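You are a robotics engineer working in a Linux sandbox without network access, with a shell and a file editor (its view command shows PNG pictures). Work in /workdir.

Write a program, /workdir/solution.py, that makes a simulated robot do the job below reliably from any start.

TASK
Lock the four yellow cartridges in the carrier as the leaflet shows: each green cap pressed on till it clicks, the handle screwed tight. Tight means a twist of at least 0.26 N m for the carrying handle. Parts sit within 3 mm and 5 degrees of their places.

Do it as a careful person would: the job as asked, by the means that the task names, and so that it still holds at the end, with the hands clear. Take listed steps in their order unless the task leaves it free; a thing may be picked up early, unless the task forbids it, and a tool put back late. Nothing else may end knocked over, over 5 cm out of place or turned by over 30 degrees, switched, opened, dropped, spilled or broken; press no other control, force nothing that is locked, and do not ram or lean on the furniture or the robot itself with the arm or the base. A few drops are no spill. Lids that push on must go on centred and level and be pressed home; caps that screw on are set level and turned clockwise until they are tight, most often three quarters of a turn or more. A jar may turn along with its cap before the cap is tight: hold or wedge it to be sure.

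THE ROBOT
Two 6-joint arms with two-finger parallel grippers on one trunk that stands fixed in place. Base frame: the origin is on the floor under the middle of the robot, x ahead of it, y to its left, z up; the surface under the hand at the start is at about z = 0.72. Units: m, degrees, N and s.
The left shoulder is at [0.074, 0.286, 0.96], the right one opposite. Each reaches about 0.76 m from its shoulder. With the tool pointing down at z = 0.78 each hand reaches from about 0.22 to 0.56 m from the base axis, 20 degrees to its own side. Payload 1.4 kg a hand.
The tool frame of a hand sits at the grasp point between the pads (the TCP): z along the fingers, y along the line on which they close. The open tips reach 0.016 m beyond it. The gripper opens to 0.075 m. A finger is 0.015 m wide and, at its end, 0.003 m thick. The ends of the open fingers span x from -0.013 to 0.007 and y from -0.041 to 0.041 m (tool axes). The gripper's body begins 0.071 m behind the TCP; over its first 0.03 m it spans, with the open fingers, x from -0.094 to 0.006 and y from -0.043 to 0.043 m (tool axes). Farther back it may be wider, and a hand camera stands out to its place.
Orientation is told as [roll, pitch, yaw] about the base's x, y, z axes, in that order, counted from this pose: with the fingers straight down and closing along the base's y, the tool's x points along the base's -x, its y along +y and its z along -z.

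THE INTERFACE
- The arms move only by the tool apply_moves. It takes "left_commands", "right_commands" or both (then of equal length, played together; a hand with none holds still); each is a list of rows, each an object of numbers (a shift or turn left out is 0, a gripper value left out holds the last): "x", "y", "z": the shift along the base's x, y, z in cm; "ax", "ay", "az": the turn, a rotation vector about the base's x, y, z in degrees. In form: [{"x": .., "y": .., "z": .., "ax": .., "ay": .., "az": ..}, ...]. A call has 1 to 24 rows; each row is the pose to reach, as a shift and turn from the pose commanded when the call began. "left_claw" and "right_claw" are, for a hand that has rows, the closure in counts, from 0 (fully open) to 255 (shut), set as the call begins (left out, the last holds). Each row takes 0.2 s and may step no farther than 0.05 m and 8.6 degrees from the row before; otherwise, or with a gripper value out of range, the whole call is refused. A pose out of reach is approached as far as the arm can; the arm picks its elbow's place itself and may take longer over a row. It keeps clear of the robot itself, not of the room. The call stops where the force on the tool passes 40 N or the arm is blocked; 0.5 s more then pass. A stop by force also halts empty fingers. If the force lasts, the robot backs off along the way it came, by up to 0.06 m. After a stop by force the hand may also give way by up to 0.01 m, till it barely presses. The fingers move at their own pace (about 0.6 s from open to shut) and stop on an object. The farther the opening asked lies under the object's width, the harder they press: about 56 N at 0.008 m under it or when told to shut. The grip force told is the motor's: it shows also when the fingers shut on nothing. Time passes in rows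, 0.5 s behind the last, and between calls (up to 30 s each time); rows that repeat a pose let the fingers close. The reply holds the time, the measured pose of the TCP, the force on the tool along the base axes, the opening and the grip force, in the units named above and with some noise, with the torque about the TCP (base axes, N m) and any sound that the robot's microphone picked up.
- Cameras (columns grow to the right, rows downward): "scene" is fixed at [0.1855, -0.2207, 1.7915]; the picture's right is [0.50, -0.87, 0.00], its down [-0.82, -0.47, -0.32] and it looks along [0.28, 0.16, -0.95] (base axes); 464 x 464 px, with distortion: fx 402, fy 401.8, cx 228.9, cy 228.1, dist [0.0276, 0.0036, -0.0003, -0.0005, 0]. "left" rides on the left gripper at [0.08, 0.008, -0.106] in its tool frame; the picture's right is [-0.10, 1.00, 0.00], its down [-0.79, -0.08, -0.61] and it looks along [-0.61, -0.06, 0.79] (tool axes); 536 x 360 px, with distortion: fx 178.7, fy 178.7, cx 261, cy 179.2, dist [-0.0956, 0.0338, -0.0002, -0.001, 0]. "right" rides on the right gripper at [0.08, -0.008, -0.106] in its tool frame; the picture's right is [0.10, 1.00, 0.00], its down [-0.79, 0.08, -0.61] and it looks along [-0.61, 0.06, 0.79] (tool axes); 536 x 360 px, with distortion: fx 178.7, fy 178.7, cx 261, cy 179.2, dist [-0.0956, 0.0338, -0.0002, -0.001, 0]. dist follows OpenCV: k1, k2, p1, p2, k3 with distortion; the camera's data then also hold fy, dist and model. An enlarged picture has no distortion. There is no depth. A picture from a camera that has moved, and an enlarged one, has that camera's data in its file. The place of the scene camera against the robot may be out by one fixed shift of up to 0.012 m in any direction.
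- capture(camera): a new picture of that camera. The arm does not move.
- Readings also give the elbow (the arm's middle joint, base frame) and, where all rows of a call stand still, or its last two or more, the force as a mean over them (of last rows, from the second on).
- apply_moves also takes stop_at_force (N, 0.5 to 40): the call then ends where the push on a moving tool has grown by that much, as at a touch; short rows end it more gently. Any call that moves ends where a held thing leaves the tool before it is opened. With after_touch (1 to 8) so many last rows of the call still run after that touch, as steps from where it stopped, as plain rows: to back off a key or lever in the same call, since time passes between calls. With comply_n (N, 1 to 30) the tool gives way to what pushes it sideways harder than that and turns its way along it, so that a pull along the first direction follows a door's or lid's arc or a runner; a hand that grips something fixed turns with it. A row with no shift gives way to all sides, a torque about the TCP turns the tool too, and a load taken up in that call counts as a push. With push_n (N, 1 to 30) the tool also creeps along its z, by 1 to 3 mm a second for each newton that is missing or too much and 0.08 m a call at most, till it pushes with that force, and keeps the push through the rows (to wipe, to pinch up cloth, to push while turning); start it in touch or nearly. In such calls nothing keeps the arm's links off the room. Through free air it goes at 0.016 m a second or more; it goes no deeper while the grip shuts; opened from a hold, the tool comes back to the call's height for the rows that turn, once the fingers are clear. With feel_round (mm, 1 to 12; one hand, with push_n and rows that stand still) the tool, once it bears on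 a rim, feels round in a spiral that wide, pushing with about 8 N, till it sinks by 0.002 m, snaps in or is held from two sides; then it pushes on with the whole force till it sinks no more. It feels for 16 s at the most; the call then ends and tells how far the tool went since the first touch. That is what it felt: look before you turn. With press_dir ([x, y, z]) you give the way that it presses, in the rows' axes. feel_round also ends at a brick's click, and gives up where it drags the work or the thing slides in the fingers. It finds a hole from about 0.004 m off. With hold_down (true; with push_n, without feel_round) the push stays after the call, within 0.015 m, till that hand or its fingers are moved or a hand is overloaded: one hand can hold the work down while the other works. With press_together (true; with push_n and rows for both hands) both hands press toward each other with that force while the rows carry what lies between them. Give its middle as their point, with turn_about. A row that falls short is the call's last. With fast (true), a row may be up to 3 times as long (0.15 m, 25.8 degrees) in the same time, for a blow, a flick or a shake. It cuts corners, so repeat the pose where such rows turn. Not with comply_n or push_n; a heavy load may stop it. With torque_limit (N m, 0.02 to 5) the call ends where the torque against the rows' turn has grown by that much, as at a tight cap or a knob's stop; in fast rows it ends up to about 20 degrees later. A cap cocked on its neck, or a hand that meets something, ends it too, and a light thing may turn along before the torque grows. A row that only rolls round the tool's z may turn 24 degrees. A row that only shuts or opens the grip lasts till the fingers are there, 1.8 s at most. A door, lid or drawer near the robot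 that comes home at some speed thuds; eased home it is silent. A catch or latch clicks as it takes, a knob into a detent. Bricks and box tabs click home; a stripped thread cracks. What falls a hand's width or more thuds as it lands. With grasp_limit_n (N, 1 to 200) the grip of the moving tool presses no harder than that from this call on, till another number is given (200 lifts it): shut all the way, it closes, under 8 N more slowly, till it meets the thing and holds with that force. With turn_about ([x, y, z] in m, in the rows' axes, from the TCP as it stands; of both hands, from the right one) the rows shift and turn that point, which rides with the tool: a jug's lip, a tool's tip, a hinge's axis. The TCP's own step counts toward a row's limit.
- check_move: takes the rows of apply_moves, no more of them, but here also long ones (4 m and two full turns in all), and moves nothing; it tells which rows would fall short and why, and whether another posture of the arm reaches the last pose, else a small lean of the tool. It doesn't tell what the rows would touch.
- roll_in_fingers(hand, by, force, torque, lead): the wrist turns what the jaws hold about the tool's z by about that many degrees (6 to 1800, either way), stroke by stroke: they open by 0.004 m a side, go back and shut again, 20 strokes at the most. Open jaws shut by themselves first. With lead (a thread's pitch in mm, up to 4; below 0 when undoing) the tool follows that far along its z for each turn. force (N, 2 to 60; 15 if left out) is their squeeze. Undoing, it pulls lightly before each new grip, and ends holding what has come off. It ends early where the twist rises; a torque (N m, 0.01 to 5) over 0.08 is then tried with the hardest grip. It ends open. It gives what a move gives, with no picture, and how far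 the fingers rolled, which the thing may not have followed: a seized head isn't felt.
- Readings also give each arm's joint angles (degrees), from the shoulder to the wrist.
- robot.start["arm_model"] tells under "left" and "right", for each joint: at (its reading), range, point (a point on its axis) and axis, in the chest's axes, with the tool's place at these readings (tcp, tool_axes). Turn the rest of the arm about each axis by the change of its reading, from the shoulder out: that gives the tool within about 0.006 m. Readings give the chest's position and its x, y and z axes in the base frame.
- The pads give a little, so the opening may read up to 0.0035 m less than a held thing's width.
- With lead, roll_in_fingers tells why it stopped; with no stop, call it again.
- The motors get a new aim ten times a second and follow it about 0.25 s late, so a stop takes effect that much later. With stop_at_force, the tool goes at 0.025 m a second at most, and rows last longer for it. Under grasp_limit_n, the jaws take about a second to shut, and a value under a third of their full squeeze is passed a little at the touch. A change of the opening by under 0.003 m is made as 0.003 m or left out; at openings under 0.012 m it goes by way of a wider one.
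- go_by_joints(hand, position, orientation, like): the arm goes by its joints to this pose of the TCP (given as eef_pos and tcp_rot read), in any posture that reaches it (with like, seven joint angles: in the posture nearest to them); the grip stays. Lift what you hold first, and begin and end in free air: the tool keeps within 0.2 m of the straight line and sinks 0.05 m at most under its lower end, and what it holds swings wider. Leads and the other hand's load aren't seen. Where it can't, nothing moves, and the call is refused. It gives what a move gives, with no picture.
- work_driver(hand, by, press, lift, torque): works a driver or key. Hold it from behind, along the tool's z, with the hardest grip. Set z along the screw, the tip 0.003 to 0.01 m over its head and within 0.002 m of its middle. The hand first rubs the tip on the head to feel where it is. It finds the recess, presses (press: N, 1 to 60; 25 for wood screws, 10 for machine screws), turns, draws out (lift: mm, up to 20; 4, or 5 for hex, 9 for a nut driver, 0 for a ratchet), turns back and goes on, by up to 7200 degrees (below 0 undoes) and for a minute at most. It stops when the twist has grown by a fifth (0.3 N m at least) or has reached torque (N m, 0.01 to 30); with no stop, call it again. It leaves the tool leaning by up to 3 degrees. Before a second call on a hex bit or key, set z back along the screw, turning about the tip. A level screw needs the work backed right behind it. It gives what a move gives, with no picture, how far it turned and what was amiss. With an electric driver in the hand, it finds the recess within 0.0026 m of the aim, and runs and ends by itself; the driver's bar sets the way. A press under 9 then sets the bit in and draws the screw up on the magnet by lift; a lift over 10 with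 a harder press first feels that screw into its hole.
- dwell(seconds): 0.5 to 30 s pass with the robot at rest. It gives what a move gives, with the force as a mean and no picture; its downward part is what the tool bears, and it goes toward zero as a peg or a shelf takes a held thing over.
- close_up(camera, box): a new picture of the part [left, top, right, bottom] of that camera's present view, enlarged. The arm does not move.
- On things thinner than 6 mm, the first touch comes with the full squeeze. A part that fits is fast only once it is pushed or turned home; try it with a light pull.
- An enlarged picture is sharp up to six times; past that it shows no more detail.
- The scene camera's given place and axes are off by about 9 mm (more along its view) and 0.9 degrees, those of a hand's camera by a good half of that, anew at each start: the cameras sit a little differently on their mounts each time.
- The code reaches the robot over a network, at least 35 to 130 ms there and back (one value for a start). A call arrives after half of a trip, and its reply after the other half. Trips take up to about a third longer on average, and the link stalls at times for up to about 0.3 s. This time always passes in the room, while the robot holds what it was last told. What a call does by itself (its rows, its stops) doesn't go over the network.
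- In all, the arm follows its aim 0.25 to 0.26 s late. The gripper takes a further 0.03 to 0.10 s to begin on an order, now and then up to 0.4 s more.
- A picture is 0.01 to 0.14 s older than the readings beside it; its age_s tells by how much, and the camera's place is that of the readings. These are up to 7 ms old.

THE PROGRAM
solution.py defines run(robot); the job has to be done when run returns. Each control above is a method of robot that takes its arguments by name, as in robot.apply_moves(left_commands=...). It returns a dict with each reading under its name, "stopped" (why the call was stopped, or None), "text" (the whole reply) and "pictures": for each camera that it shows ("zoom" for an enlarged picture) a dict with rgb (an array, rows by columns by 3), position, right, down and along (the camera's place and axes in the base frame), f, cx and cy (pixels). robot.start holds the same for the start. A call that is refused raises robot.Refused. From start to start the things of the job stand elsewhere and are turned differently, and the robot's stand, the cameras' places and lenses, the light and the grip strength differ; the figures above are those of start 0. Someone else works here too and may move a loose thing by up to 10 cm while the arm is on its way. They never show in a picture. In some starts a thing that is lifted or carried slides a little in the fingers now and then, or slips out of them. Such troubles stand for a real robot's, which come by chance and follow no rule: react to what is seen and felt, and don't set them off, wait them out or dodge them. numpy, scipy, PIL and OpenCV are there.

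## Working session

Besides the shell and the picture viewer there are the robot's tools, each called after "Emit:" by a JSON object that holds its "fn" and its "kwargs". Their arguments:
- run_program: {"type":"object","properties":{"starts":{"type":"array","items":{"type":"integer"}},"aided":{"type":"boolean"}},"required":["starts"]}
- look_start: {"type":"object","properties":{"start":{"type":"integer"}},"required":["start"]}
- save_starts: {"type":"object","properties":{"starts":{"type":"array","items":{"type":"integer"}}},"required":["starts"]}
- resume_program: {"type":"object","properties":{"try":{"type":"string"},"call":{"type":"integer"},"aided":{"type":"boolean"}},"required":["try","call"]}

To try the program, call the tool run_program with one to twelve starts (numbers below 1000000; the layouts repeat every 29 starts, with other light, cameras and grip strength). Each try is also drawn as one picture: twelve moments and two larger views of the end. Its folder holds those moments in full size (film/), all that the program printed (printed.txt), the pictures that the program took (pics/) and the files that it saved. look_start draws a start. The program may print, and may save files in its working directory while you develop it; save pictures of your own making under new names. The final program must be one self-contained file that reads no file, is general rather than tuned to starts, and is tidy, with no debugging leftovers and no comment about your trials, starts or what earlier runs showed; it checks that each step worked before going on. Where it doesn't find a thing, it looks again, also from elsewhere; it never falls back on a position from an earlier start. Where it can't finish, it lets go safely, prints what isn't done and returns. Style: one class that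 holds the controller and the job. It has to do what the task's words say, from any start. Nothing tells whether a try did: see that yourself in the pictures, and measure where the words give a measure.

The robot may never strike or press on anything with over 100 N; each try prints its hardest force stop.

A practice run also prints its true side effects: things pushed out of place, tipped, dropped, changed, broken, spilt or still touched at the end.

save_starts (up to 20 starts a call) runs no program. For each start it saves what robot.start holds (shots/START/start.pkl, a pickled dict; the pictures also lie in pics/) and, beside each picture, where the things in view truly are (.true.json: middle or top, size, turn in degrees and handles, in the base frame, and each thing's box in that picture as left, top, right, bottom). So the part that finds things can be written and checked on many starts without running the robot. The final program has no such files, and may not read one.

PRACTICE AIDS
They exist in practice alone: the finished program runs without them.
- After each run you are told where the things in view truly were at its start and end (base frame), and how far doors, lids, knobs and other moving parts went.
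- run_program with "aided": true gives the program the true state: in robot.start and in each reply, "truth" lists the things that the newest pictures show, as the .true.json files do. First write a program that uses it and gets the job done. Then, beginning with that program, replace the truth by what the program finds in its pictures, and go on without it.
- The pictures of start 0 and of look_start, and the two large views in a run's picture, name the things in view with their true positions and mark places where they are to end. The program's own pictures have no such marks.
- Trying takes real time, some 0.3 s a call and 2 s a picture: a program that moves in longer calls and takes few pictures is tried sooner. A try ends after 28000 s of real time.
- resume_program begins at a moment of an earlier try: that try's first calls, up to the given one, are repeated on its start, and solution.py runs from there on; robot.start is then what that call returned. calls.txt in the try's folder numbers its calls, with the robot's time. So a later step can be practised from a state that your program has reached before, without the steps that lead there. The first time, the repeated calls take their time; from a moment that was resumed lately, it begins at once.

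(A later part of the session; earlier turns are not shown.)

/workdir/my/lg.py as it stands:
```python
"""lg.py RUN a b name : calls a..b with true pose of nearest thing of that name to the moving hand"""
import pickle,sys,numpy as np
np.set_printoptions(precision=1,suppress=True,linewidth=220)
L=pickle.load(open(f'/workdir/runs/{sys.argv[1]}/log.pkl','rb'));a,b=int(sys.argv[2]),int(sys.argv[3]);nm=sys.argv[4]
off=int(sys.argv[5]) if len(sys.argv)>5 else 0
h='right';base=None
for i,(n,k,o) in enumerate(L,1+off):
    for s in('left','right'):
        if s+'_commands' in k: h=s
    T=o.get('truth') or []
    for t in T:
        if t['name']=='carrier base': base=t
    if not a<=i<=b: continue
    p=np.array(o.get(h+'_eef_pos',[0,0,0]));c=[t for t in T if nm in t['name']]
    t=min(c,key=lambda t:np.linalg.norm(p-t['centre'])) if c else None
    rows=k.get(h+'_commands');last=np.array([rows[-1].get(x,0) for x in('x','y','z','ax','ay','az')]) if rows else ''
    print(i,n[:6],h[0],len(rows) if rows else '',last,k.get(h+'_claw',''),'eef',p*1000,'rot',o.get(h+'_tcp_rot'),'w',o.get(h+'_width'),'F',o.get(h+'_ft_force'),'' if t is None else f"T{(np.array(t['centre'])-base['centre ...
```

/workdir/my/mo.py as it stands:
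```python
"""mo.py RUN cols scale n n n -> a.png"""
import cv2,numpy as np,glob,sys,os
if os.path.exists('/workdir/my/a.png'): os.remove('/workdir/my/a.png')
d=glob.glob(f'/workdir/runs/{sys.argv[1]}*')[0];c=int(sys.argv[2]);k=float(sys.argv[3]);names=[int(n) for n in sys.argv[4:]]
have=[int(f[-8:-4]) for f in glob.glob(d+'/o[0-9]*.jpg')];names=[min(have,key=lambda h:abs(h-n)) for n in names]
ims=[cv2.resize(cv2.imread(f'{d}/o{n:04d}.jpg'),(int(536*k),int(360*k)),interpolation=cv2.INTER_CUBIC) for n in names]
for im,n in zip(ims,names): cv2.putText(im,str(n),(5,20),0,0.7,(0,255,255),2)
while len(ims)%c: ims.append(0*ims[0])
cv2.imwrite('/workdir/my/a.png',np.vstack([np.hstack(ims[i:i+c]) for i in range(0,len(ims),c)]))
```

Emit:
{"fn": "run_program", "kwargs": {"starts": [31,38,39,40,41,45,46,47], "aided": true}}

```text
start 31: the program crashed; ended at 504 s after 245 calls; force stops 0; side effects: ca can is still touched; picture: runs/040_start31/film.png
truly, at the start (base frame, m): yellow gas cartridge middle [0.515, 0.147, 0.83], turned 89.0 degrees; yellow gas cartridge middle [0.48, 0.326, 0.83], turned -61.0 degrees; yellow gas cartridge middle [0.352, 0.071, 0.83], turned 49.0 degrees; yellow gas cartridge middle [0.256, 0.215, 0.83], turned 7.0 degrees; yoke plate middle [0.435, -0.415, 0.76], turned -90.0 degrees; carrying handle middle [0.545, 0.036, 0.748], turned 63.0 degrees; green stem cap middle [0.41, -0.267, 0.744], turned -39.0 degrees; green stem cap middle [0.227, -0.092, 0.744], turned -167.0 degrees; green stem cap middle [0.498, -0.278, 0.744], turned 106.0 degrees; green stem cap middle [0.264, -0.2, 0.744], turned -80.0 degrees; carrier base middle [0.405, -0.08, 0.843], turned -90.0 degrees; cartridge board middle [0.385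, -0.08, 0.733], turned -90.0 degrees; carrier leaflet middle [0.678, -0.255, 0.853], turned -93.0 degrees
truly, at the end (base frame, m): yellow gas cartridge middle [0.501, 0.179, 0.93], turned 95.0 degrees; yellow gas cartridge middle [0.48, 0.326, 0.83], turned -61.0 degrees; yellow gas cartridge middle [0.333, 0.14, 0.798], turned 3.0 degrees; yellow gas cartridge middle [0.256, 0.215, 0.83], turned 7.0 degrees; yoke plate middle [0.435, -0.415, 0.76], turned -90.0 degrees; carrying handle middle [0.548, 0.035, 0.747], turned 67.0 degrees; green stem cap middle [0.41, -0.267, 0.744], turned -39.0 degrees; green stem cap middle [0.498, -0.278, 0.744], turned 106.0 degrees; green stem cap middle [0.264, -0.2, 0.744], turned -80.0 degrees; carrier base middle [0.285, 0.087, 0.843], turned -81.0 degrees; cartridge board middle [0.385, -0.08, 0.733], turned -90.0 degrees
7, in put_down
    thing, spin = arm.held, self.carry(arm, stop)
                            ~~~~~~~~~~^^^^^^^^^^^
  File "/workdir/my/job.py", line 1478, in carry
    if np.isfinite(costs[i]) and self.reach(arm, goal.rise @ self.over(arm, goal.pose @ turns[i])):
                                 ~~~~~~~~~~^^^^^^^^^^^^^^^^^^^^^^^^^^^^^^^^^^^^^^^^^^^^^^^^^^^^^^^
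  File "/workdir/my/job.py", line 1202, in reach
    return self.room(arm, self.solve(arm, tool)) > -3 * DEG and self.travel(arm, self.solve(arm, tool))
                                                                ~~~~~~~~~~~^^^^^^^^^^^^^^^^^^^^^^^^^^^^
  File "/workdir/my/job.py", line 1192, in travel
    self.send(arm, np.column_stack([np.interp(ticks, clock, angles) for angles in line.T]))
    ~~~~~~~~~^^^^^^^^^^^^^^^^^^^^^^^^^^^^^^^^^^^^^^^^^^^^^^^^^^^^^^^^^^^^^^^^^^^^^^^^^^^^^^
  File "/workdir/my/job.py", line 1117, in send
    return self.play(arm, self.commands(arm, joints), **options)
           ~~~~~~~~~^^^^^^^^^^^^^^^^^^^^^^^^^^^^^^^^^^^^^^^^^^^^
  File "/workdir/my/job.py", line 1140, in play
    raise RuntimeError(f"the {arm.name} arm was {stopped}")
RuntimeError: the left arm was kept off the robot's own body

During handling of the above exception, another exception occurred:

Traceback (most recent call last):
  File "solution.py", line 14, in run
    try: J.run()
         ~~~~~^^
  File "/workdir/my/job.py", line 1945, in run
    if not (self.attempt(self.work) or any(self.attempt(self.recover, self.work) for _ in range(MOST_SETBACKS))):
                                       ~~~^^^^^^^^^^^^^^^^^^^^^^^^^^^^^^^^^^^^^^^^^^^^^^^^^^^^^^^^^^^^^^^^^^^^^
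  File "/workdir/my/job.py", line 1945, in <genexpr>
    if not (self.attempt(self.work) or any(self.attempt(self.recover, self.work) for _ in range(MOST_SETBACKS))):
                                           ~~~~~~~~~~~~^^^^^^^^^^^^^^^^^^^^^^^^^
  File "/workdir/my/job.py", line 1930, in attempt
    self.note("setback")
    ~~~~~~~~~^^^^^^^^^^^
  File "solution.py", line 5, in note
    super().note(w,*a)
    ~~~~~~~~~~~~^^^^^^
  File "/workdir/my/dev.py", line 83, in note
    if s.nset>s.most: raise SystemError('too many setbacks')
                      ^^^^^^^^^^^^^^^^^^^^^^^^^^^^^^^^^^^^^^
SystemError: too many setbacks

start 38: the program ran to its end; ended at 808 s after 551 calls; force stops 0; side effects: none; picture: runs/040_start38/film.png
truly, at the start (base frame, m): yellow gas cartridge middle [0.353, 0.374, 0.83], turned 14.0 degrees; yellow gas cartridge middle [0.459, 0.445, 0.83], turned 100.0 degrees; yellow gas cartridge middle [0.5, 0.242, 0.83], turned -143.0 degrees; yellow gas cartridge middle [0.273, 0.087, 0.83], turned 93.0 degrees; yoke plate middle [0.435, -0.315, 0.76], turned -90.0 degrees; carrying handle middle [0.512, 0.152, 0.748], turned 37.0 degrees; green stem cap middle [0.46, -0.097, 0.744], turned 129.0 degrees; green stem cap middle [0.336, -0.193, 0.744], turned -170.0 degrees; green stem cap middle [0.533, 0.079, 0.744], turned -3.0 degrees; green stem cap middle [0.504, -0.169, 0.744], turned -112.0 degrees; carrier base middle [0.405, 0.02, 0.843], turned -90.0 degrees; cartridge board middle [0.385, 0.02, 0.733], turned -90.0 degrees
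truly, at the end (base frame, m): yellow gas cartridge middle [0.365, 0.059, 0.838], turned -28.0 degrees; yellow gas cartridge middle [0.365, -0.02, 0.838], turned 84.0 degrees; yellow gas cartridge middle [0.445, 0.059, 0.838], turned 135.0 degrees; yellow gas cartridge middle [0.445, -0.021, 0.838], turned 131.0 degrees; yoke plate middle [0.405, 0.02, 0.928], turned 0.0 degrees; carrying handle middle [0.405, 0.02, 0.965], turned 25.0 degrees; green stem cap middle [0.445, 0.059, 0.933], turned 62.0 degrees; green stem cap middle [0.365, -0.02, 0.933], turned -147.0 degrees; green stem cap middle [0.365, 0.059, 0.933], turned 33.0 degrees; green stem cap middle [0.445, -0.021, 0.933], turned -92.0 degrees; carrier base middle [0.405, 0.02, 0.843], turned -90.0 degrees
Done: all parts fitted, handle tight.

start 39: the program crashed; ended at 710 s after 478 calls; force stops 0; side effects: none; picture: runs/040_start39/film.png
truly, at the start (base frame, m): yellow gas cartridge middle [0.504, 0.116, 0.83], turned -110.0 degrees; yellow gas cartridge middle [0.543, 0.268, 0.83], turned 83.0 degrees; yellow gas cartridge middle [0.262, -0.109, 0.83], turned -86.0 degrees; yellow gas cartridge middle [0.382, 0.206, 0.83], turned -60.0 degrees; yoke plate middle [0.435, -0.415, 0.76], turned -90.0 degrees; carrying handle middle [0.478, -0.203, 0.748], turned 12.0 degrees; green stem cap middle [0.522, -0.103, 0.744], turned -114.0 degrees; green stem cap middle [0.242, -0.258, 0.744], turned -100.0 degrees; green stem cap middle [0.285, -0.236, 0.744], turned -100.0 degrees; green stem cap middle [0.405, -0.292, 0.744], turned -138.0 degrees; carrier base middle [0.405, -0.08, 0.843], turned -90.0 degrees; cartridge board middle [0.385, -0.08, 0.733], turned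 -90.0 degrees; carrier leaflet middle [0.681, -0.33, 0.853], turned -90.0 degrees
truly, at the end (base frame, m): yellow gas cartridge middle [0.446, -0.121, 0.838], turned -57.0 degrees; yellow gas cartridge middle [0.365, -0.039, 0.838], turned 58.0 degrees; yellow gas cartridge middle [0.445, -0.04, 0.838], turned -82.0 degrees; yellow gas cartridge middle [0.365, -0.121, 0.838], turned -48.0 degrees; yoke plate middle [0.405, -0.081, 0.928], turned -90.0 degrees; carrying handle middle [0.426, -0.269, 0.759], turned -3.0 degrees; green stem cap middle [0.445, -0.04, 0.933], turned -62.0 degrees; green stem cap middle [0.446, -0.121, 0.933], turned -141.0 degrees; green stem cap middle [0.365, -0.039, 0.933], turned -112.0 degrees; green stem cap middle [0.365, -0.121, 0.933], turned -103.0 degrees; carrier base middle [0.405, -0.08, 0.843], turned -90.0 degrees; cartridge board middle [0.385, -0.08, 0.733], turned -90.0 degrees
Setback: the cartridge slipped out of the fingers
Setback: the hand doesn't get round the cartridge
Setback: the handle slipped out of the fingers
Setback: the handle isn't where it was
Setback: no handle can be seen and grasped
Setback: the handle isn't where it was
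Setback: no handle can be seen and grasped
Setback: the handle isn't where it was
Setback: no handle can be seen and grasped
Traceback (most recent call last):
  File "/workdir/my/job.py", line 1927, in attempt
    step()
    ~~~~^^
  File "/workdir/my/job.py", line 1905, in work
    self.fit(kind, seats)
    ~~~~~~~~^^^^^^^^^^^^^
  File "/workdir/my/job.py", line 1787, in fit
    arm, seat, spin = self.fetch(kind, seats)
                      ~~~~~~~~~~^^^^^^^^^^^^^
  File "/workdir/my/job.py", line 1767, in fetch
    plan = self.choose(kind, [self.seating(kind, seat) for seat in seats])
  File "/workdir/my/job.py", line 1760, in choose
    raise RuntimeError(f"no {kind.name} can be seen and grasped")
RuntimeError: no handle can be seen and grasped

During handling of the above exception, another exception occurred:

Traceback (most recent call last):
  File "solution.py", line 14, in run
    try: J.run()
         ~~~~~^^
  File "/workdir/my/job.py", line 1945, in run
    if not (self.attempt(self.work) or any(self.attempt(self.recover, self.work) for _ in range(MOST_SETBACKS))):
                                       ~~~^^^^^^^^^^^^^^^^^^^^^^^^^^^^^^^^^^^^^^^^^^^^^^^^^^^^^^^^^^^^^^^^^^^^^
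  File "/workdir/my/job.py", line 1945, in <genexpr>
    if not (self.attempt(self.work) or any(self.attempt(self.recover, self.work) for _ in range(MOST_SETBACKS))):
                                           ~~~~~~~~~~~~^^^^^^^^^^^^^^^^^^^^^^^^^
  File "/workdir/my/job.py", line 1930, in attempt
    self.note("setback")
    ~~~~~~~~~^^^^^^^^^^^
  File "solution.py", line 5, in note
    super().note(w,*a)
    ~~~~~~~~~~~~^^^^^^
  File "/workdir/my/dev.py", line 83, in note
    if s.nset>s.most: raise SystemError('too many setbacks')
                      ^^^^^^^^^^^^^^^^^^^^^^^^^^^^^^^^^^^^^^
SystemError: too many setbacks

start 40: the program ran to its end; ended at 766 s after 516 calls; force stops 0; side effects: none; picture: runs/040_start40/film.png
truly, at the start (base frame, m): yellow gas cartridge middle [0.449, 0.163, 0.83], turned 25.0 degrees; yellow gas cartridge middle [0.544, 0.288, 0.83], turned -171.0 degrees; yellow gas cartridge middle [0.312, 0.172, 0.83], turned -95.0 degrees; yellow gas cartridge middle [0.345, 0.29, 0.83], turned -70.0 degrees; yoke plate middle [0.485, -0.365, 0.76], turned -90.0 degrees; carrying handle middle [0.457, -0.224, 0.748], turned -102.0 degrees; green stem cap middle [0.594, 0.017, 0.744], turned 120.0 degrees; green stem cap middle [0.436, -0.161, 0.744], turned 5.0 degrees; green stem cap middle [0.526, 0.085, 0.744], turned 18.0 degrees; green stem cap middle [0.542, -0.205, 0.744], turned -158.0 degrees; carrier base middle [0.455, -0.03, 0.843], turned -90.0 degrees; cartridge board middle [0.435, -0.03, 0.733], turned -90.0 degrees
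truly, at the end (base frame, m): yellow gas cartridge middle [0.496, -0.07, 0.838], turned 66.0 degrees; yellow gas cartridge middle [0.496, 0.009, 0.838], turned 118.0 degrees; yellow gas cartridge middle [0.416, -0.07, 0.838], turned -127.0 degrees; yellow gas cartridge middle [0.416, 0.01, 0.838], turned -124.0 degrees; yoke plate middle [0.455, -0.03, 0.928], turned -89.0 degrees; carrying handle middle [0.455, -0.03, 0.965], turned 47.0 degrees; green stem cap middle [0.496, 0.009, 0.933], turned 145.0 degrees; green stem cap middle [0.416, 0.01, 0.933], turned 41.0 degrees; green stem cap middle [0.496, -0.07, 0.933], turned 71.0 degrees; green stem cap middle [0.416, -0.07, 0.933], turned -131.0 degrees; carrier base middle [0.455, -0.03, 0.843], turned -90.0 degrees
Done: all parts fitted, handle tight.

start 41: the program ran to its end; ended at 896 s after 644 calls; force stops 0; side effects: none; picture: runs/040_start41/film.png
truly, at the start (base frame, m): yellow gas cartridge middle [0.275, 0.126, 0.83], turned -149.0 degrees; yellow gas cartridge middle [0.436, 0.385, 0.83], turned 70.0 degrees; yellow gas cartridge middle [0.26, -0.03, 0.83], turned 25.0 degrees; yellow gas cartridge middle [0.408, 0.143, 0.83], turned 20.0 degrees; yoke plate middle [0.435, -0.365, 0.76], turned -90.0 degrees; carrying handle middle [0.379, -0.188, 0.748], turned 31.0 degrees; green stem cap middle [0.498, -0.25, 0.744], turned -135.0 degrees; green stem cap middle [0.297, -0.15, 0.744], turned -52.0 degrees; green stem cap middle [0.492, -0.149, 0.744], turned 60.0 degrees; green stem cap middle [0.545, -0.355, 0.744], turned 8.0 degrees; carrier base middle [0.405, -0.03, 0.843], turned -90.0 degrees; cartridge board middle [0.385, -0.03, 0.733], turned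 -90.0 degrees; carrier leaflet middle [0.77, -0.193, 0.853], turned -102.0 degrees
truly, at the end (base frame, m): yellow gas cartridge middle [0.366, -0.07, 0.838], turned 174.0 degrees; yellow gas cartridge middle [0.446, 0.01, 0.838], turned -42.0 degrees; yellow gas cartridge middle [0.446, -0.07, 0.838], turned -45.0 degrees; yellow gas cartridge middle [0.366, 0.01, 0.838], turned -6.0 degrees; yoke plate middle [0.406, -0.03, 0.928], turned -92.0 degrees; carrying handle middle [0.405, -0.03, 0.965], turned 126.0 degrees; green stem cap middle [0.446, -0.07, 0.933], turned -151.0 degrees; green stem cap middle [0.366, 0.01, 0.933], turned -83.0 degrees; green stem cap middle [0.366, -0.07, 0.933], turned 78.0 degrees; green stem cap middle [0.446, 0.01, 0.933], turned 57.0 degrees; carrier base middle [0.405, -0.03, 0.843], turned -90.0 degrees; cartridge board middle [0.385, -0.03, 0.733], turned -90.0 degrees
Setback: the cap isn't where it was
Done: all parts fitted, handle tight.

start 45: the program ran to its end; ended at 754 s after 511 calls; force stops 0; side effects: none; picture: runs/040_start45/film.png
truly, at the start (base frame, m): yellow gas cartridge middle [0.529, 0.266, 0.83], turned -120.0 degrees; yellow gas cartridge middle [0.526, 0.397, 0.83], turned -25.0 degrees; yellow gas cartridge middle [0.336, 0.174, 0.83], turned 95.0 degrees; yellow gas cartridge middle [0.334, 0.341, 0.83], turned -119.0 degrees; yoke plate middle [0.485, -0.315, 0.76], turned -90.0 degrees; carrying handle middle [0.519, -0.19, 0.748], turned -121.0 degrees; green stem cap middle [0.318, 0.069, 0.744], turned 52.0 degrees; green stem cap middle [0.279, -0.15, 0.744], turned 49.0 degrees; green stem cap middle [0.596, 0.07, 0.744], turned -131.0 degrees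; green stem cap middle [0.574, -0.165, 0.744], turned -173.0 degrees; carrier base middle [0.455, 0.02, 0.843], turned -90.0 degrees; cartridge board middle [0.435, 0.02, 0.733], turned -90.0 degrees
truly, at the end (base frame, m): yellow gas cartridge middle [0.496, 0.06, 0.838], turned 137.0 degrees; yellow gas cartridge middle [0.416, -0.02, 0.838], turned -30.0 degrees; yellow gas cartridge middle [0.495, -0.021, 0.838], turned 130.0 degrees; yellow gas cartridge middle [0.415, 0.06, 0.838], turned -156.0 degrees; yoke plate middle [0.455, 0.02, 0.928], turned -89.0 degrees; carrying handle middle [0.455, 0.02, 0.965], turned -24.0 degrees; green stem cap middle [0.496, 0.06, 0.933], turned 83.0 degrees; green stem cap middle [0.415, 0.06, 0.933], turned 82.0 degrees; green stem cap middle [0.495, -0.021, 0.933], turned -100.0 degrees; green stem cap middle [0.416, -0.02, 0.933], turned -148.0 degrees
Done: all parts fitted, handle tight.

start 46: the program ran to its end; ended at 747 s after 530 calls; force stops 0; side effects: none; picture: runs/040_start46/film.png
truly, at the start (base frame, m): yellow gas cartridge middle [0.267, -0.005, 0.83], turned -100.0 degrees; yellow gas cartridge middle [0.479, 0.206, 0.83], turned 33.0 degrees; yellow gas cartridge middle [0.29, 0.127, 0.83], turned -55.0 degrees; yellow gas cartridge middle [0.37, 0.323, 0.83], turned 62.0 degrees; yoke plate middle [0.435, -0.365, 0.76], turned -90.0 degrees; carrying handle middle [0.534, -0.156, 0.748], turned -74.0 degrees; green stem cap middle [0.242, -0.231, 0.744], turned -172.0 degrees; green stem cap middle [0.413, -0.197, 0.744], turned 84.0 degrees; green stem cap middle [0.385, -0.152, 0.744], turned -136.0 degrees; green stem cap middle [0.498, -0.227, 0.744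], turned -148.0 degrees; carrier base middle [0.405, -0.03, 0.843], turned -90.0 degrees; cartridge board middle [0.385, -0.03, 0.733], turned -90.0 degrees; carrier leaflet middle [0.722, -0.229, 0.853], turned -81.0 degrees
truly, at the end (base frame, m): yellow gas cartridge middle [0.446, -0.07, 0.838], turned -73.0 degrees; yellow gas cartridge middle [0.446, 0.009, 0.838], turned -57.0 degrees; yellow gas cartridge middle [0.365, 0.01, 0.838], turned -41.0 degrees; yellow gas cartridge middle [0.366, -0.07, 0.838], turned 57.0 degrees; yoke plate middle [0.406, -0.03, 0.928], turned -88.0 degrees; carrying handle middle [0.405, -0.03, 0.965], turned 51.0 degrees; green stem cap middle [0.446, 0.009, 0.933], turned 136.0 degrees; green stem cap middle [0.366, -0.07, 0.933], turned 105.0 degrees; green stem cap middle [0.446, -0.07, 0.933], turned 162.0 degrees; green stem cap middle [0.365, 0.01, 0.933], turned -113.0 degrees; carrier base middle [0.405, -0.03, 0.843], turned -90.0 degrees; cartridge board middle [0.385, -0.03, 0.733], turned -90.0 degrees
Setback: the cap isn't where it was
Done: all parts fitted, handle tight.

start 47: the program ran to its end; ended at 762 s after 506 calls; force stops 0; side effects: none; picture: runs/040_start47/film.png
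truly, at the start (base frame, m): yellow gas cartridge middle [0.433, 0.214, 0.83], turned -55.0 degrees; yellow gas cartridge middle [0.577, 0.315, 0.83], turned -154.0 degrees; yellow gas cartridge middle [0.314, 0.185, 0.83], turned 113.0 degrees; yellow gas cartridge middle [0.456, 0.371, 0.83], turned -59.0 degrees; yoke plate middle [0.485, -0.365, 0.76], turned -90.0 degrees; carrying handle middle [0.501, -0.214, 0.748], turned -10.0 degrees; green stem cap middle [0.338, -0.133, 0.744], turned 146.0 degrees; green stem cap middle [0.318, -0.225, 0.744], turned -99.0 degrees; green stem cap middle [0.574, -0.251, 0.744], turned -86.0 degrees; green stem cap middle [0.412, -0.223, 0.744], turned -69.0 degrees; carrier base middle [0.455, -0.03, 0.843], turned -90.0 degrees; cartridge board middle [0.435, -0.03, 0.733], turned -90.0 degrees
truly, at the end (base frame, m): yellow gas cartridge middle [0.416, -0.07, 0.838], turned -62.0 degrees; yellow gas cartridge middle [0.416, 0.009, 0.838], turned 179.0 degrees; yellow gas cartridge middle [0.495, -0.071, 0.838], turned 147.0 degrees; yellow gas cartridge middle [0.496, 0.009, 0.838], turned -165.0 degrees; yoke plate middle [0.455, -0.031, 0.928], turned -90.0 degrees; carrying handle middle [0.455, -0.03, 0.965], turned 117.0 degrees; green stem cap middle [0.496, 0.009, 0.933], turned 150.0 degrees; green stem cap middle [0.495, -0.071, 0.933], turned -99.0 degrees; green stem cap middle [0.416, 0.009, 0.933], turned -54.0 degrees; green stem cap middle [0.416, -0.07, 0.933], turned -46.0 degrees; carrier base middle [0.455, -0.03, 0.843], turned -90.0 degrees
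Done: all parts fitted, handle tight.
```

```bash
cd /workdir/my; sed -n '1,60p' ../runs/040_start31/log.txt | cut -c1-250
```

```text
  #26 t42 rivals handle ['m0.36 f758 ax[-0.5  0.8]', 'm0.47 f1039 ax[ 0.8 -0.5]', 'm0.53 f717 ax[-0.6 -0.7]']
SURVEY []
saved at0026 cpu 10
#26 t42 PLAN cartridge at[343.3  61.9 815.9] right cost 0.1 w65 tilt 20 -> seat[436.6 -49.4 741.9] lean 0
  #29 t59 look cartridge m0.93 p0.96 err[-0.4  0.1  0.8] true[-53.  151.   -0.5] tilt 0.1/0 yaw 49.0
  #34 t62 look cartridge m0.95 p0.96 err[-0.1 -0.1  0.8] true[-53.  151.   -0.5] tilt 0.0/0 yaw 49.0
  #35 t64 at grasp miss[-1.4 -0.1  1.7]
  #39 t68 look cartridge m0.26 p0.61 err[ 4.3  6.8 38.3] true[-55.  148.    2.5] tilt 0.8/2 yaw 52.0 hand[ 46.   -0.  132.1]
  #39 t68 RECONSIDERED cartridge 0.26->0.57 err[ 0.2  0.6 38.7] true[-55.  148.    2.5] tilt 1.9/2 yaw 52.0
  #42 t70 look cartridge m0.49 p0.64 err[ 1.3 -0.6 37.8] true[46.  60.  30.5] tilt 1.5/1 yaw 38.0 hand[ 55.9  -1.2 127.4]
   #48 t81 sink at[-0.4 13.2 59.3] lean[3.5 1.2] F[ 1.4  5.4 13. ]
   #49 t83 sunk at[-3.9 10.9 60. ] lean[4.6 1.7] F[-5.8 -0.8 12.3]
   #50 t85 sink at[-7.3  6.8 59.7] lean[5.1 1.8] F[-7.1 -0.7  8.5]
   #51 t87 sunk at[-8.6  6.3 60.6] lean[5.7 1.9] F[-4.5 -0.4 12. ]
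   #52 t90 sink at[-2.5 10.6 59.3] lean[4.5 1.1] F[ 1.5  2.9 10.9]
   #53 t92 sunk at[-3.9  9.9 59.7] lean[5.1 1.3] F[-3.9 -0.8 12.5]
   #54 t94 sink at[-4.6  5.5 59.3] lean[4.9 1.6] F[0.1 1.5 9.1]
   #55 t97 sunk at[-4.8  5.5 60.1] lean[5.2 1.7] F[-2.7 -0.5 13.3]
   #56 t99 sink at[-7.7  7.9 59.5] lean[5.  1.6] F[ 2.3  4.6 13.1]
   #57 t101 sunk at[-9.7  6.8 60. ] lean[5.8 1.8] F[-2.8  0.8 14. ]
  #57 t101 PECK aim[0. 0.] touched[-9.7  6.8] h60.0
  #60 t103 look cartridge m0.14 p0.52 err[-3.3 -4.8 36.2] true[44.  52.  30.5] tilt 5.7/5 yaw 35.0 hand[ 55.8  -1.1 127.4]
   #67 t120 sink at[59.7 37.3 53.3] lean[-5.6 -2.2] F[ 2.8  4.7 12.2]
   #68 t125 sunk at[59.8 36.9 52.9] lean[-4.8 -1.7] F[-4.9 -1.1 10.7]
   #70 t132 sink at[50.7 29.7 52.8] lean[-4.1 -1.2] F[-6.8 -2.1  7.8]
   #71 t137 sunk at[62.  37.5 52.2] lean[-5.2 -1.9] F[ 6.3  5.5 15.7]
   #73 t144 sink at[52.9 32.6 52.5] lean[-4.5 -1.4] F[-3.2  0.5  9.8]
   #74 t149 sunk at[60.1 37.5 51.8] lean[-5.  -1.8] F[-4.7 -3.1 11.1]
   #76 t156 sink at[54.2 29.4 51.6] lean[-4.6 -1.2] F[-6.5 -3.6  6.9]
   #77 t161 sunk at[64.9 36.6 50.8] lean[-5.4 -1.7] F[ 2.2  3.6 12.2]
   #79 t168 sink at[56.2 35.6 50.5] lean[-5.1 -1.7] F[-1.   1.7  8.8]
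   #80 t173 sunk at[66.  42.  49.9] lean[-5.7 -2.4] F[ 8.3  8.3 13.5]
  #80 t173 PECK aim[0. 0.] touched[69.9 39.3] h49.9
  #83 t176 look cartridge m0.13 p0.89 err[23.2 12.6 27. ] true[93.  69.  27.5] tilt 9.4/19 yaw 33.0 hand[ 55.9  -1.  127.5]
  #83 t176 RECONSIDERED cartridge 0.13->0.82 err[ 0.3 -0.4 -1.7] true[93.  69.  27.5] tilt 21.1/19 yaw 33.0
   #90 t188 sink at[ 9.4 -7.5 19.4] lean[2.2 4.7] F[1.3 0.7 6.2]
   #91 t191 sunk at[16.5 -2.4 16.6] lean[1.9 4.5] F[ 1.2  2.3 11.7]
   #92 t194 sink at[16.2  4.  23.1] lean[-2.4 -0.2] F[9.2 8.3 3. ]
   #93 t196 sink at[14.7  5.5 22.1] lean[-2.2 -0.6] F[3.1 3.8 1.2]
   #94 t199 sunk at[14.5  7.6 18.9] lean[-1.2 -0.5] F[2.7 3.5 8.2]
   #95 t203 sink at[15.5  6.1 20.5] lean[-2.1 -1. ] F[4.9 4.5 3.6]
   #96 t206 sunk at[16.1  8.2 18.1] lean[-1.5 -0.8] F[3.9 3.  9.3]
  #96 t206 PECK aim[0. 0.] touched[-9.8 -8.5] h15.5
  #100 t212 look cartridge m0.69 p0.67 err[-29.6  -7.1  -2. ] true[41.  10.  31.5] tilt 4.7/2 yaw 32.0 hand[132.6   2.6 109.4] BAD carrier 0.09/23/p0.45
   #106 t223 sink at[ 11.4 -11.9  19.7] lean[1.8 5.4] F[-0.6  1.  10. ]
   #107 t227 sunk at[22.5 -2.4 17.1] lean[1.3 4.9] F[-4.5 -0.9 11.3]
   #108 t230 sink at[23.4 -1.2 22.1] lean[-3.3  0.4] F[7.2 4.3 3.3]
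   #109 t232 sink at[23.6 -1.7 21.8] lean[-3.4  0.3] F[1.9 2.  5.7]
   #110 t236 sunk at[27.5  1.2 19.7] lean[-3.2  0.7] F[-1.5 -0.6  8.2]
  #110 t236 PECK aim[0. 0.] touched[  5.5 -12.1] h17.5
  #114 t241 look cartridge m0.13 p0.81 err[-20.2  -0.3  -2.1] true[50.   8.  33.5] tilt 4.7/10 yaw 31.0 hand[132.6   2.5 109.4] BAD carrier 0.11/21/p0.47
   #120 t252 sink at[  9.5 -25.9  20.8] lean[1.7 7.4] F[1.2 2.2 9.7]
   #121 t256 sunk at[ 15.9 -21.9  19.5] lean[1.4 7.8] F[-1.6 -2.3 13.3]
   #122 t260 sink at[ 15.1 -22.4  19.7] lean[1.  7.1] F[-0.3  1.   8.6]
   #123 t264 sunk at[ 19.4 -19.7  18.9] lean[1.  7.4] F[ 0.7  1.  12.1]
   #124 t269 sink at[ 23.1 -14.1  19.4] lean[-0.1  5.9] F[-2.8 -4.1  1.3]
   #125 t273 sunk at[ 24.  -14.7  17.9] lean[0.4 6.6] F[-1.1 -0.3 10.8]
   #126 t276 sink at[ 22.1 -15.6  22.3] lean[-3.5  2.3] F[8.4 5.6 3.8]
   #127 t279 sink at[ 21.2 -16.5  21.8] lean[-3.6  2.5] F[1.5 0.8 5.5]
   #128 t283 sunk at[ 21.2 -17.4  19.8] lean[-2.6  3.4] F[-1.5 -1.1  9.8]
```

View /workdir/runs/040_start31/film.png

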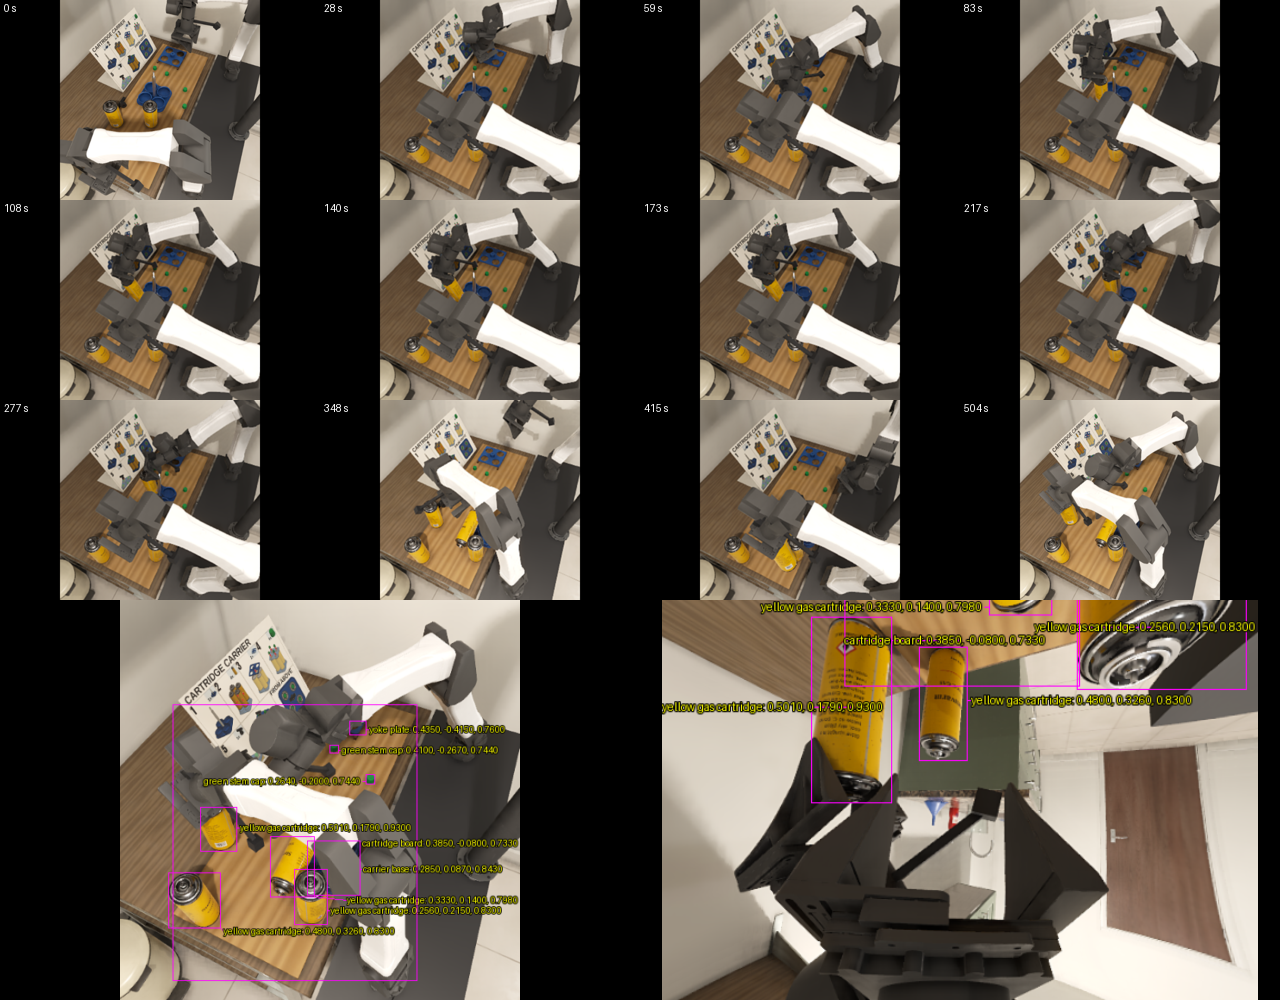

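```bash
cd /workdir/my; python3 mo.py 040_start31 3 0.9 33 38 39 41 42 59; python3 lg.py 040_start31 35 41 right | cut -c1-200; sed -n '61,200p' ../runs/040_start31/log.txt | grep -vE "sink|sunk" | cut -c1-220 | head -50
```

```text
35 apply_ r 3 [ 0.6  0.8 -3.2 -0.1  0.4 -0.2]  eef [347.6  80.4 883.7] rot [-1.5, -22.3, 49.9] w 0.0751 F [-1.2, 0.4, 1.4]   
36 apply_ r 1 [0. 0. 0. 0. 0. 0.] 255 eef [347.6  80.5 883.8] rot [-1.6, -22.3, 50.0] w 0.0659 F [-1.4, -2.3, 0.2]   
37 apply_ r 5 [ 0.6  0.6  5.6  2.4 -2.1  0. ]  eef [350.4  82.5 925.7] rot [-1.7, -23.3, 50.0] w 0.0655 F [6.0, 8.0, -1.0]   
38 captur r    eef [0 0 0] rot None w None F None   
39 close_ r    eef [0 0 0] rot None w None F None   
40 apply_ r 6 [ 10.5 -10.8   0.3  -3.    2.7 -15.3]  eef [456.2 -13.2 949.7] rot [-0.3, -23.1, 35.3] w 0.0655 F [-4.8, -2.4, -0.4]   
41 captur r    eef [0 0 0] rot None w None F None   
  #130 t292 PECK aim[0. 0.] touched[ -2.6 -23.9] h17.8
  #133 t298 RECONSIDERED carrier 0.25->0.79 err[0. 0. 0.] true[0. 0. 0.] tilt 0.1/0 yaw -90.0
  #134 t298 look cartridge m0.17 p0.96 err[ 0.2  3.2 -2.9] true[43.   0.  33.5] tilt 8.0/9 yaw 31.0 hand[132.6   2.5 109.5]
  #134 t298 RECONSIDERED cartridge 0.17->0.55 err[-1.3  2.  -1.1] true[43.   0.  33.5] tilt 10.2/9 yaw 31.0
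#134 t298 SETBACK the cartridge doesn't go into its seat
  #136 t301 RECONSIDERED carrier 0.03->0.78 err[0. 0. 0.] true[0. 0. 0.] tilt 0.1/1 yaw -99.0
  #137 t301 look cartridge m0.68 p0.94 err[-5.4 -1.2  0.7] true[ 38.  -18.   35.5] tilt 17.9/14 yaw 28.0 hand[136.7   1.5 102.2]
  #139 t306 RECONSIDERED cartridge 0.08->0.74 err[-62.8 157.1   1.3] true[-54.  166.   -0.5] tilt 0.2/0 yaw 7.0
  #139 t306 RECONSIDERED cartridge 0.07->0.93 err[-23.2 -22.6   0.9] true[170.  277.   -0.5] tilt 0.1/0 yaw -61.0
  #140 t306 look cartridge m0.30 p0.94 err[ 48.8 -11.6  12.8] true[-53.  166.   -0.5] tilt 11.9/0 yaw 7.0 hand[136.7   1.5 102.2] BAD cartridge 0.25/47/p0.94 BAD cartridge 0.23/28/p0.74 BAD handle 0.33/43/p0.65
  #140 t306 RECONSIDERED cartridge 0.30->0.55 err[ 46.2 -13.5  17. ] true[-53.  166.   -0.5] tilt 15.9/0 yaw 7.0
  #140 t306 RECONSIDERED cartridge 0.55->0.79 err[ 44.7 -18.6  15.2] true[-53.  166.   -0.5] tilt 23.1/0 yaw 7.0
  #149 t332 RECONSIDERED cartridge 0.14->0.87 err[-76.8 192.3   1.3] true[-29.  128.   -0.5] tilt 0.2/0 yaw 7.0
  #149 t332 RECONSIDERED cartridge 0.14->0.77 err[-45.8   0.5   0.9] true[195.  239.   -0.5] tilt 0.1/0 yaw -61.0
  #150 t332 look cartridge m0.14 p0.48 err[28.8 82.5  0.9] true[-29.  128.   -0.5] tilt 0.0/0 yaw 7.0
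  #154 t344 RECONSIDERED cartridge 0.30->0.69 err[-80.5 183.5   1.3] true[-29.  128.   -0.5] tilt 0.2/0 yaw 7.0
  #154 t344 rivals cartridge ['m0.35 f2238 ax[-0.2  1. ]', 'm0.38 f2080 ax[ 0.2 -1. ]']
  #154 t344 rivals cartridge ['m0.45 f1846 ax[ 0.2 -1. ]', 'm0.36 f1145 ax[0.2 1. ]']
#154 t344 SEARCH lost []
  #158 t350 ENDS votes -0.20 axis[ 0. -1.] err[-16.3  53.2 -61.7] true[-29.  128.   -0.5] tilt 90.0/0 yaw 7.0
  #162 t357 ENDS votes 0.11 axis[-0.  1.] err[-17.5  82.8 -61.7] true[-29.  128.   -0.5] tilt 90.0/0 yaw 7.0
  #166 t364 ENDS votes 0.66 axis[-0.  1.] err[-17.   82.6 -61.7] true[-29.  128.   -0.5] tilt 90.0/0 yaw 7.0
  #169 t369 ENDS votes 0.66 axis[-0.  1.] err[-17.2  81.5 -61.7] true[-29.  128.   -0.5] tilt 90.0/0 yaw 7.0
  #173 t375 ENDS votes 0.67 axis[-0.  1.] err[-12.2  79.9 -61.8] true[-29.  128.   -0.5] tilt 90.0/0 yaw 7.0
#173 t375 PLAN cartridge at[504.6 137.1 816. ] left cost 0.4 w65 tilt 40 -> seat[401.3 -74.2 742. ] lean 0
  #177 t382 look cartridge m0.95 p0.92 err[-44.1   5.3   0.8] true[195.  239.   -0.5] tilt 0.1/0 yaw -61.0 BAD carrier 0.00/29/p0.03 BAD handle 0.45/47/p0.65
  #181 t385 look cartridge m0.92 p0.90 err[-44.6   5.6   0.8] true[195.  239.   -0.5] tilt 0.2/0 yaw -61.0 BAD carrier 0.00/25/p0.01 BAD handle 0.38/52/p0.67
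  #182 t387 at grasp miss[-0.6  0.  -0.4]
  #186 t390 look cartridge m0.90 p0.90 err[-39.6   4.   37.8] true[195.  239.   -0.5] tilt 0.1/0 yaw -61.0 hand[ 89.3  -0.4 105.3] BAD carrier 0.00/16/p0.03 BAD handle 0.42/45/p0.81
#189 t396 SEARCH lost []
#192 t406 SEARCH lost []
#194 t415 GONE cartridge 0.15/26 err[-12.4  79.9 -61.8] true[-29.  128.   -0.5] tilt 90.1/0 yaw 7.0
  #194 t415 rivals cartridge ['m0.28 f690 ax[0.5 0.9]', 'm0.33 f686 ax[-0.5 -0.9]']
  #194 t415 rivals cartridge ['m0.16 f179 ax[-0.9 -0.5]', 'm0.25 f175 ax[0.9 0.5]', 'm0.48 f893 ax[ 0.2 -1. ]']
#194 t415 SEARCH lost []
#196 t423 SEARCH lost []
#198 t428 SEARCH lost []
#200 t435 SEARCH lost []
#202 t437 SEARCH lost []
  #204 t441 RECONSIDERED cartridge 0.14->0.62 err[ 19.3 123.4 -61.6] true[-29.  128.   -0.5] tilt 90.0/0 yaw 7.0
#204 t441 SEARCH lost []
#206 t446 SEARCH lost []
#208 t452 SEARCH lost []
  #210 t455 RECONSIDERED cartridge 0.04->0.74 err[-24.5 138.  -61.6] true[-29.  128.   -0.5] tilt 90.0/0 yaw 7.0
#210 t455 SEARCH lost []
#212 t459 SEARCH lost []
  #214 t464 RECONSIDERED cartridge 0.00->0.62 err[ -8.4 106.8 -61.6] true[-29.  128.   -0.5] tilt 90.1/0 yaw 7.0
#214 t464 SEARCH lost []
#216 t466 SEARCH lost []
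#216 t466 SETBACK the carrier can't be seen
```

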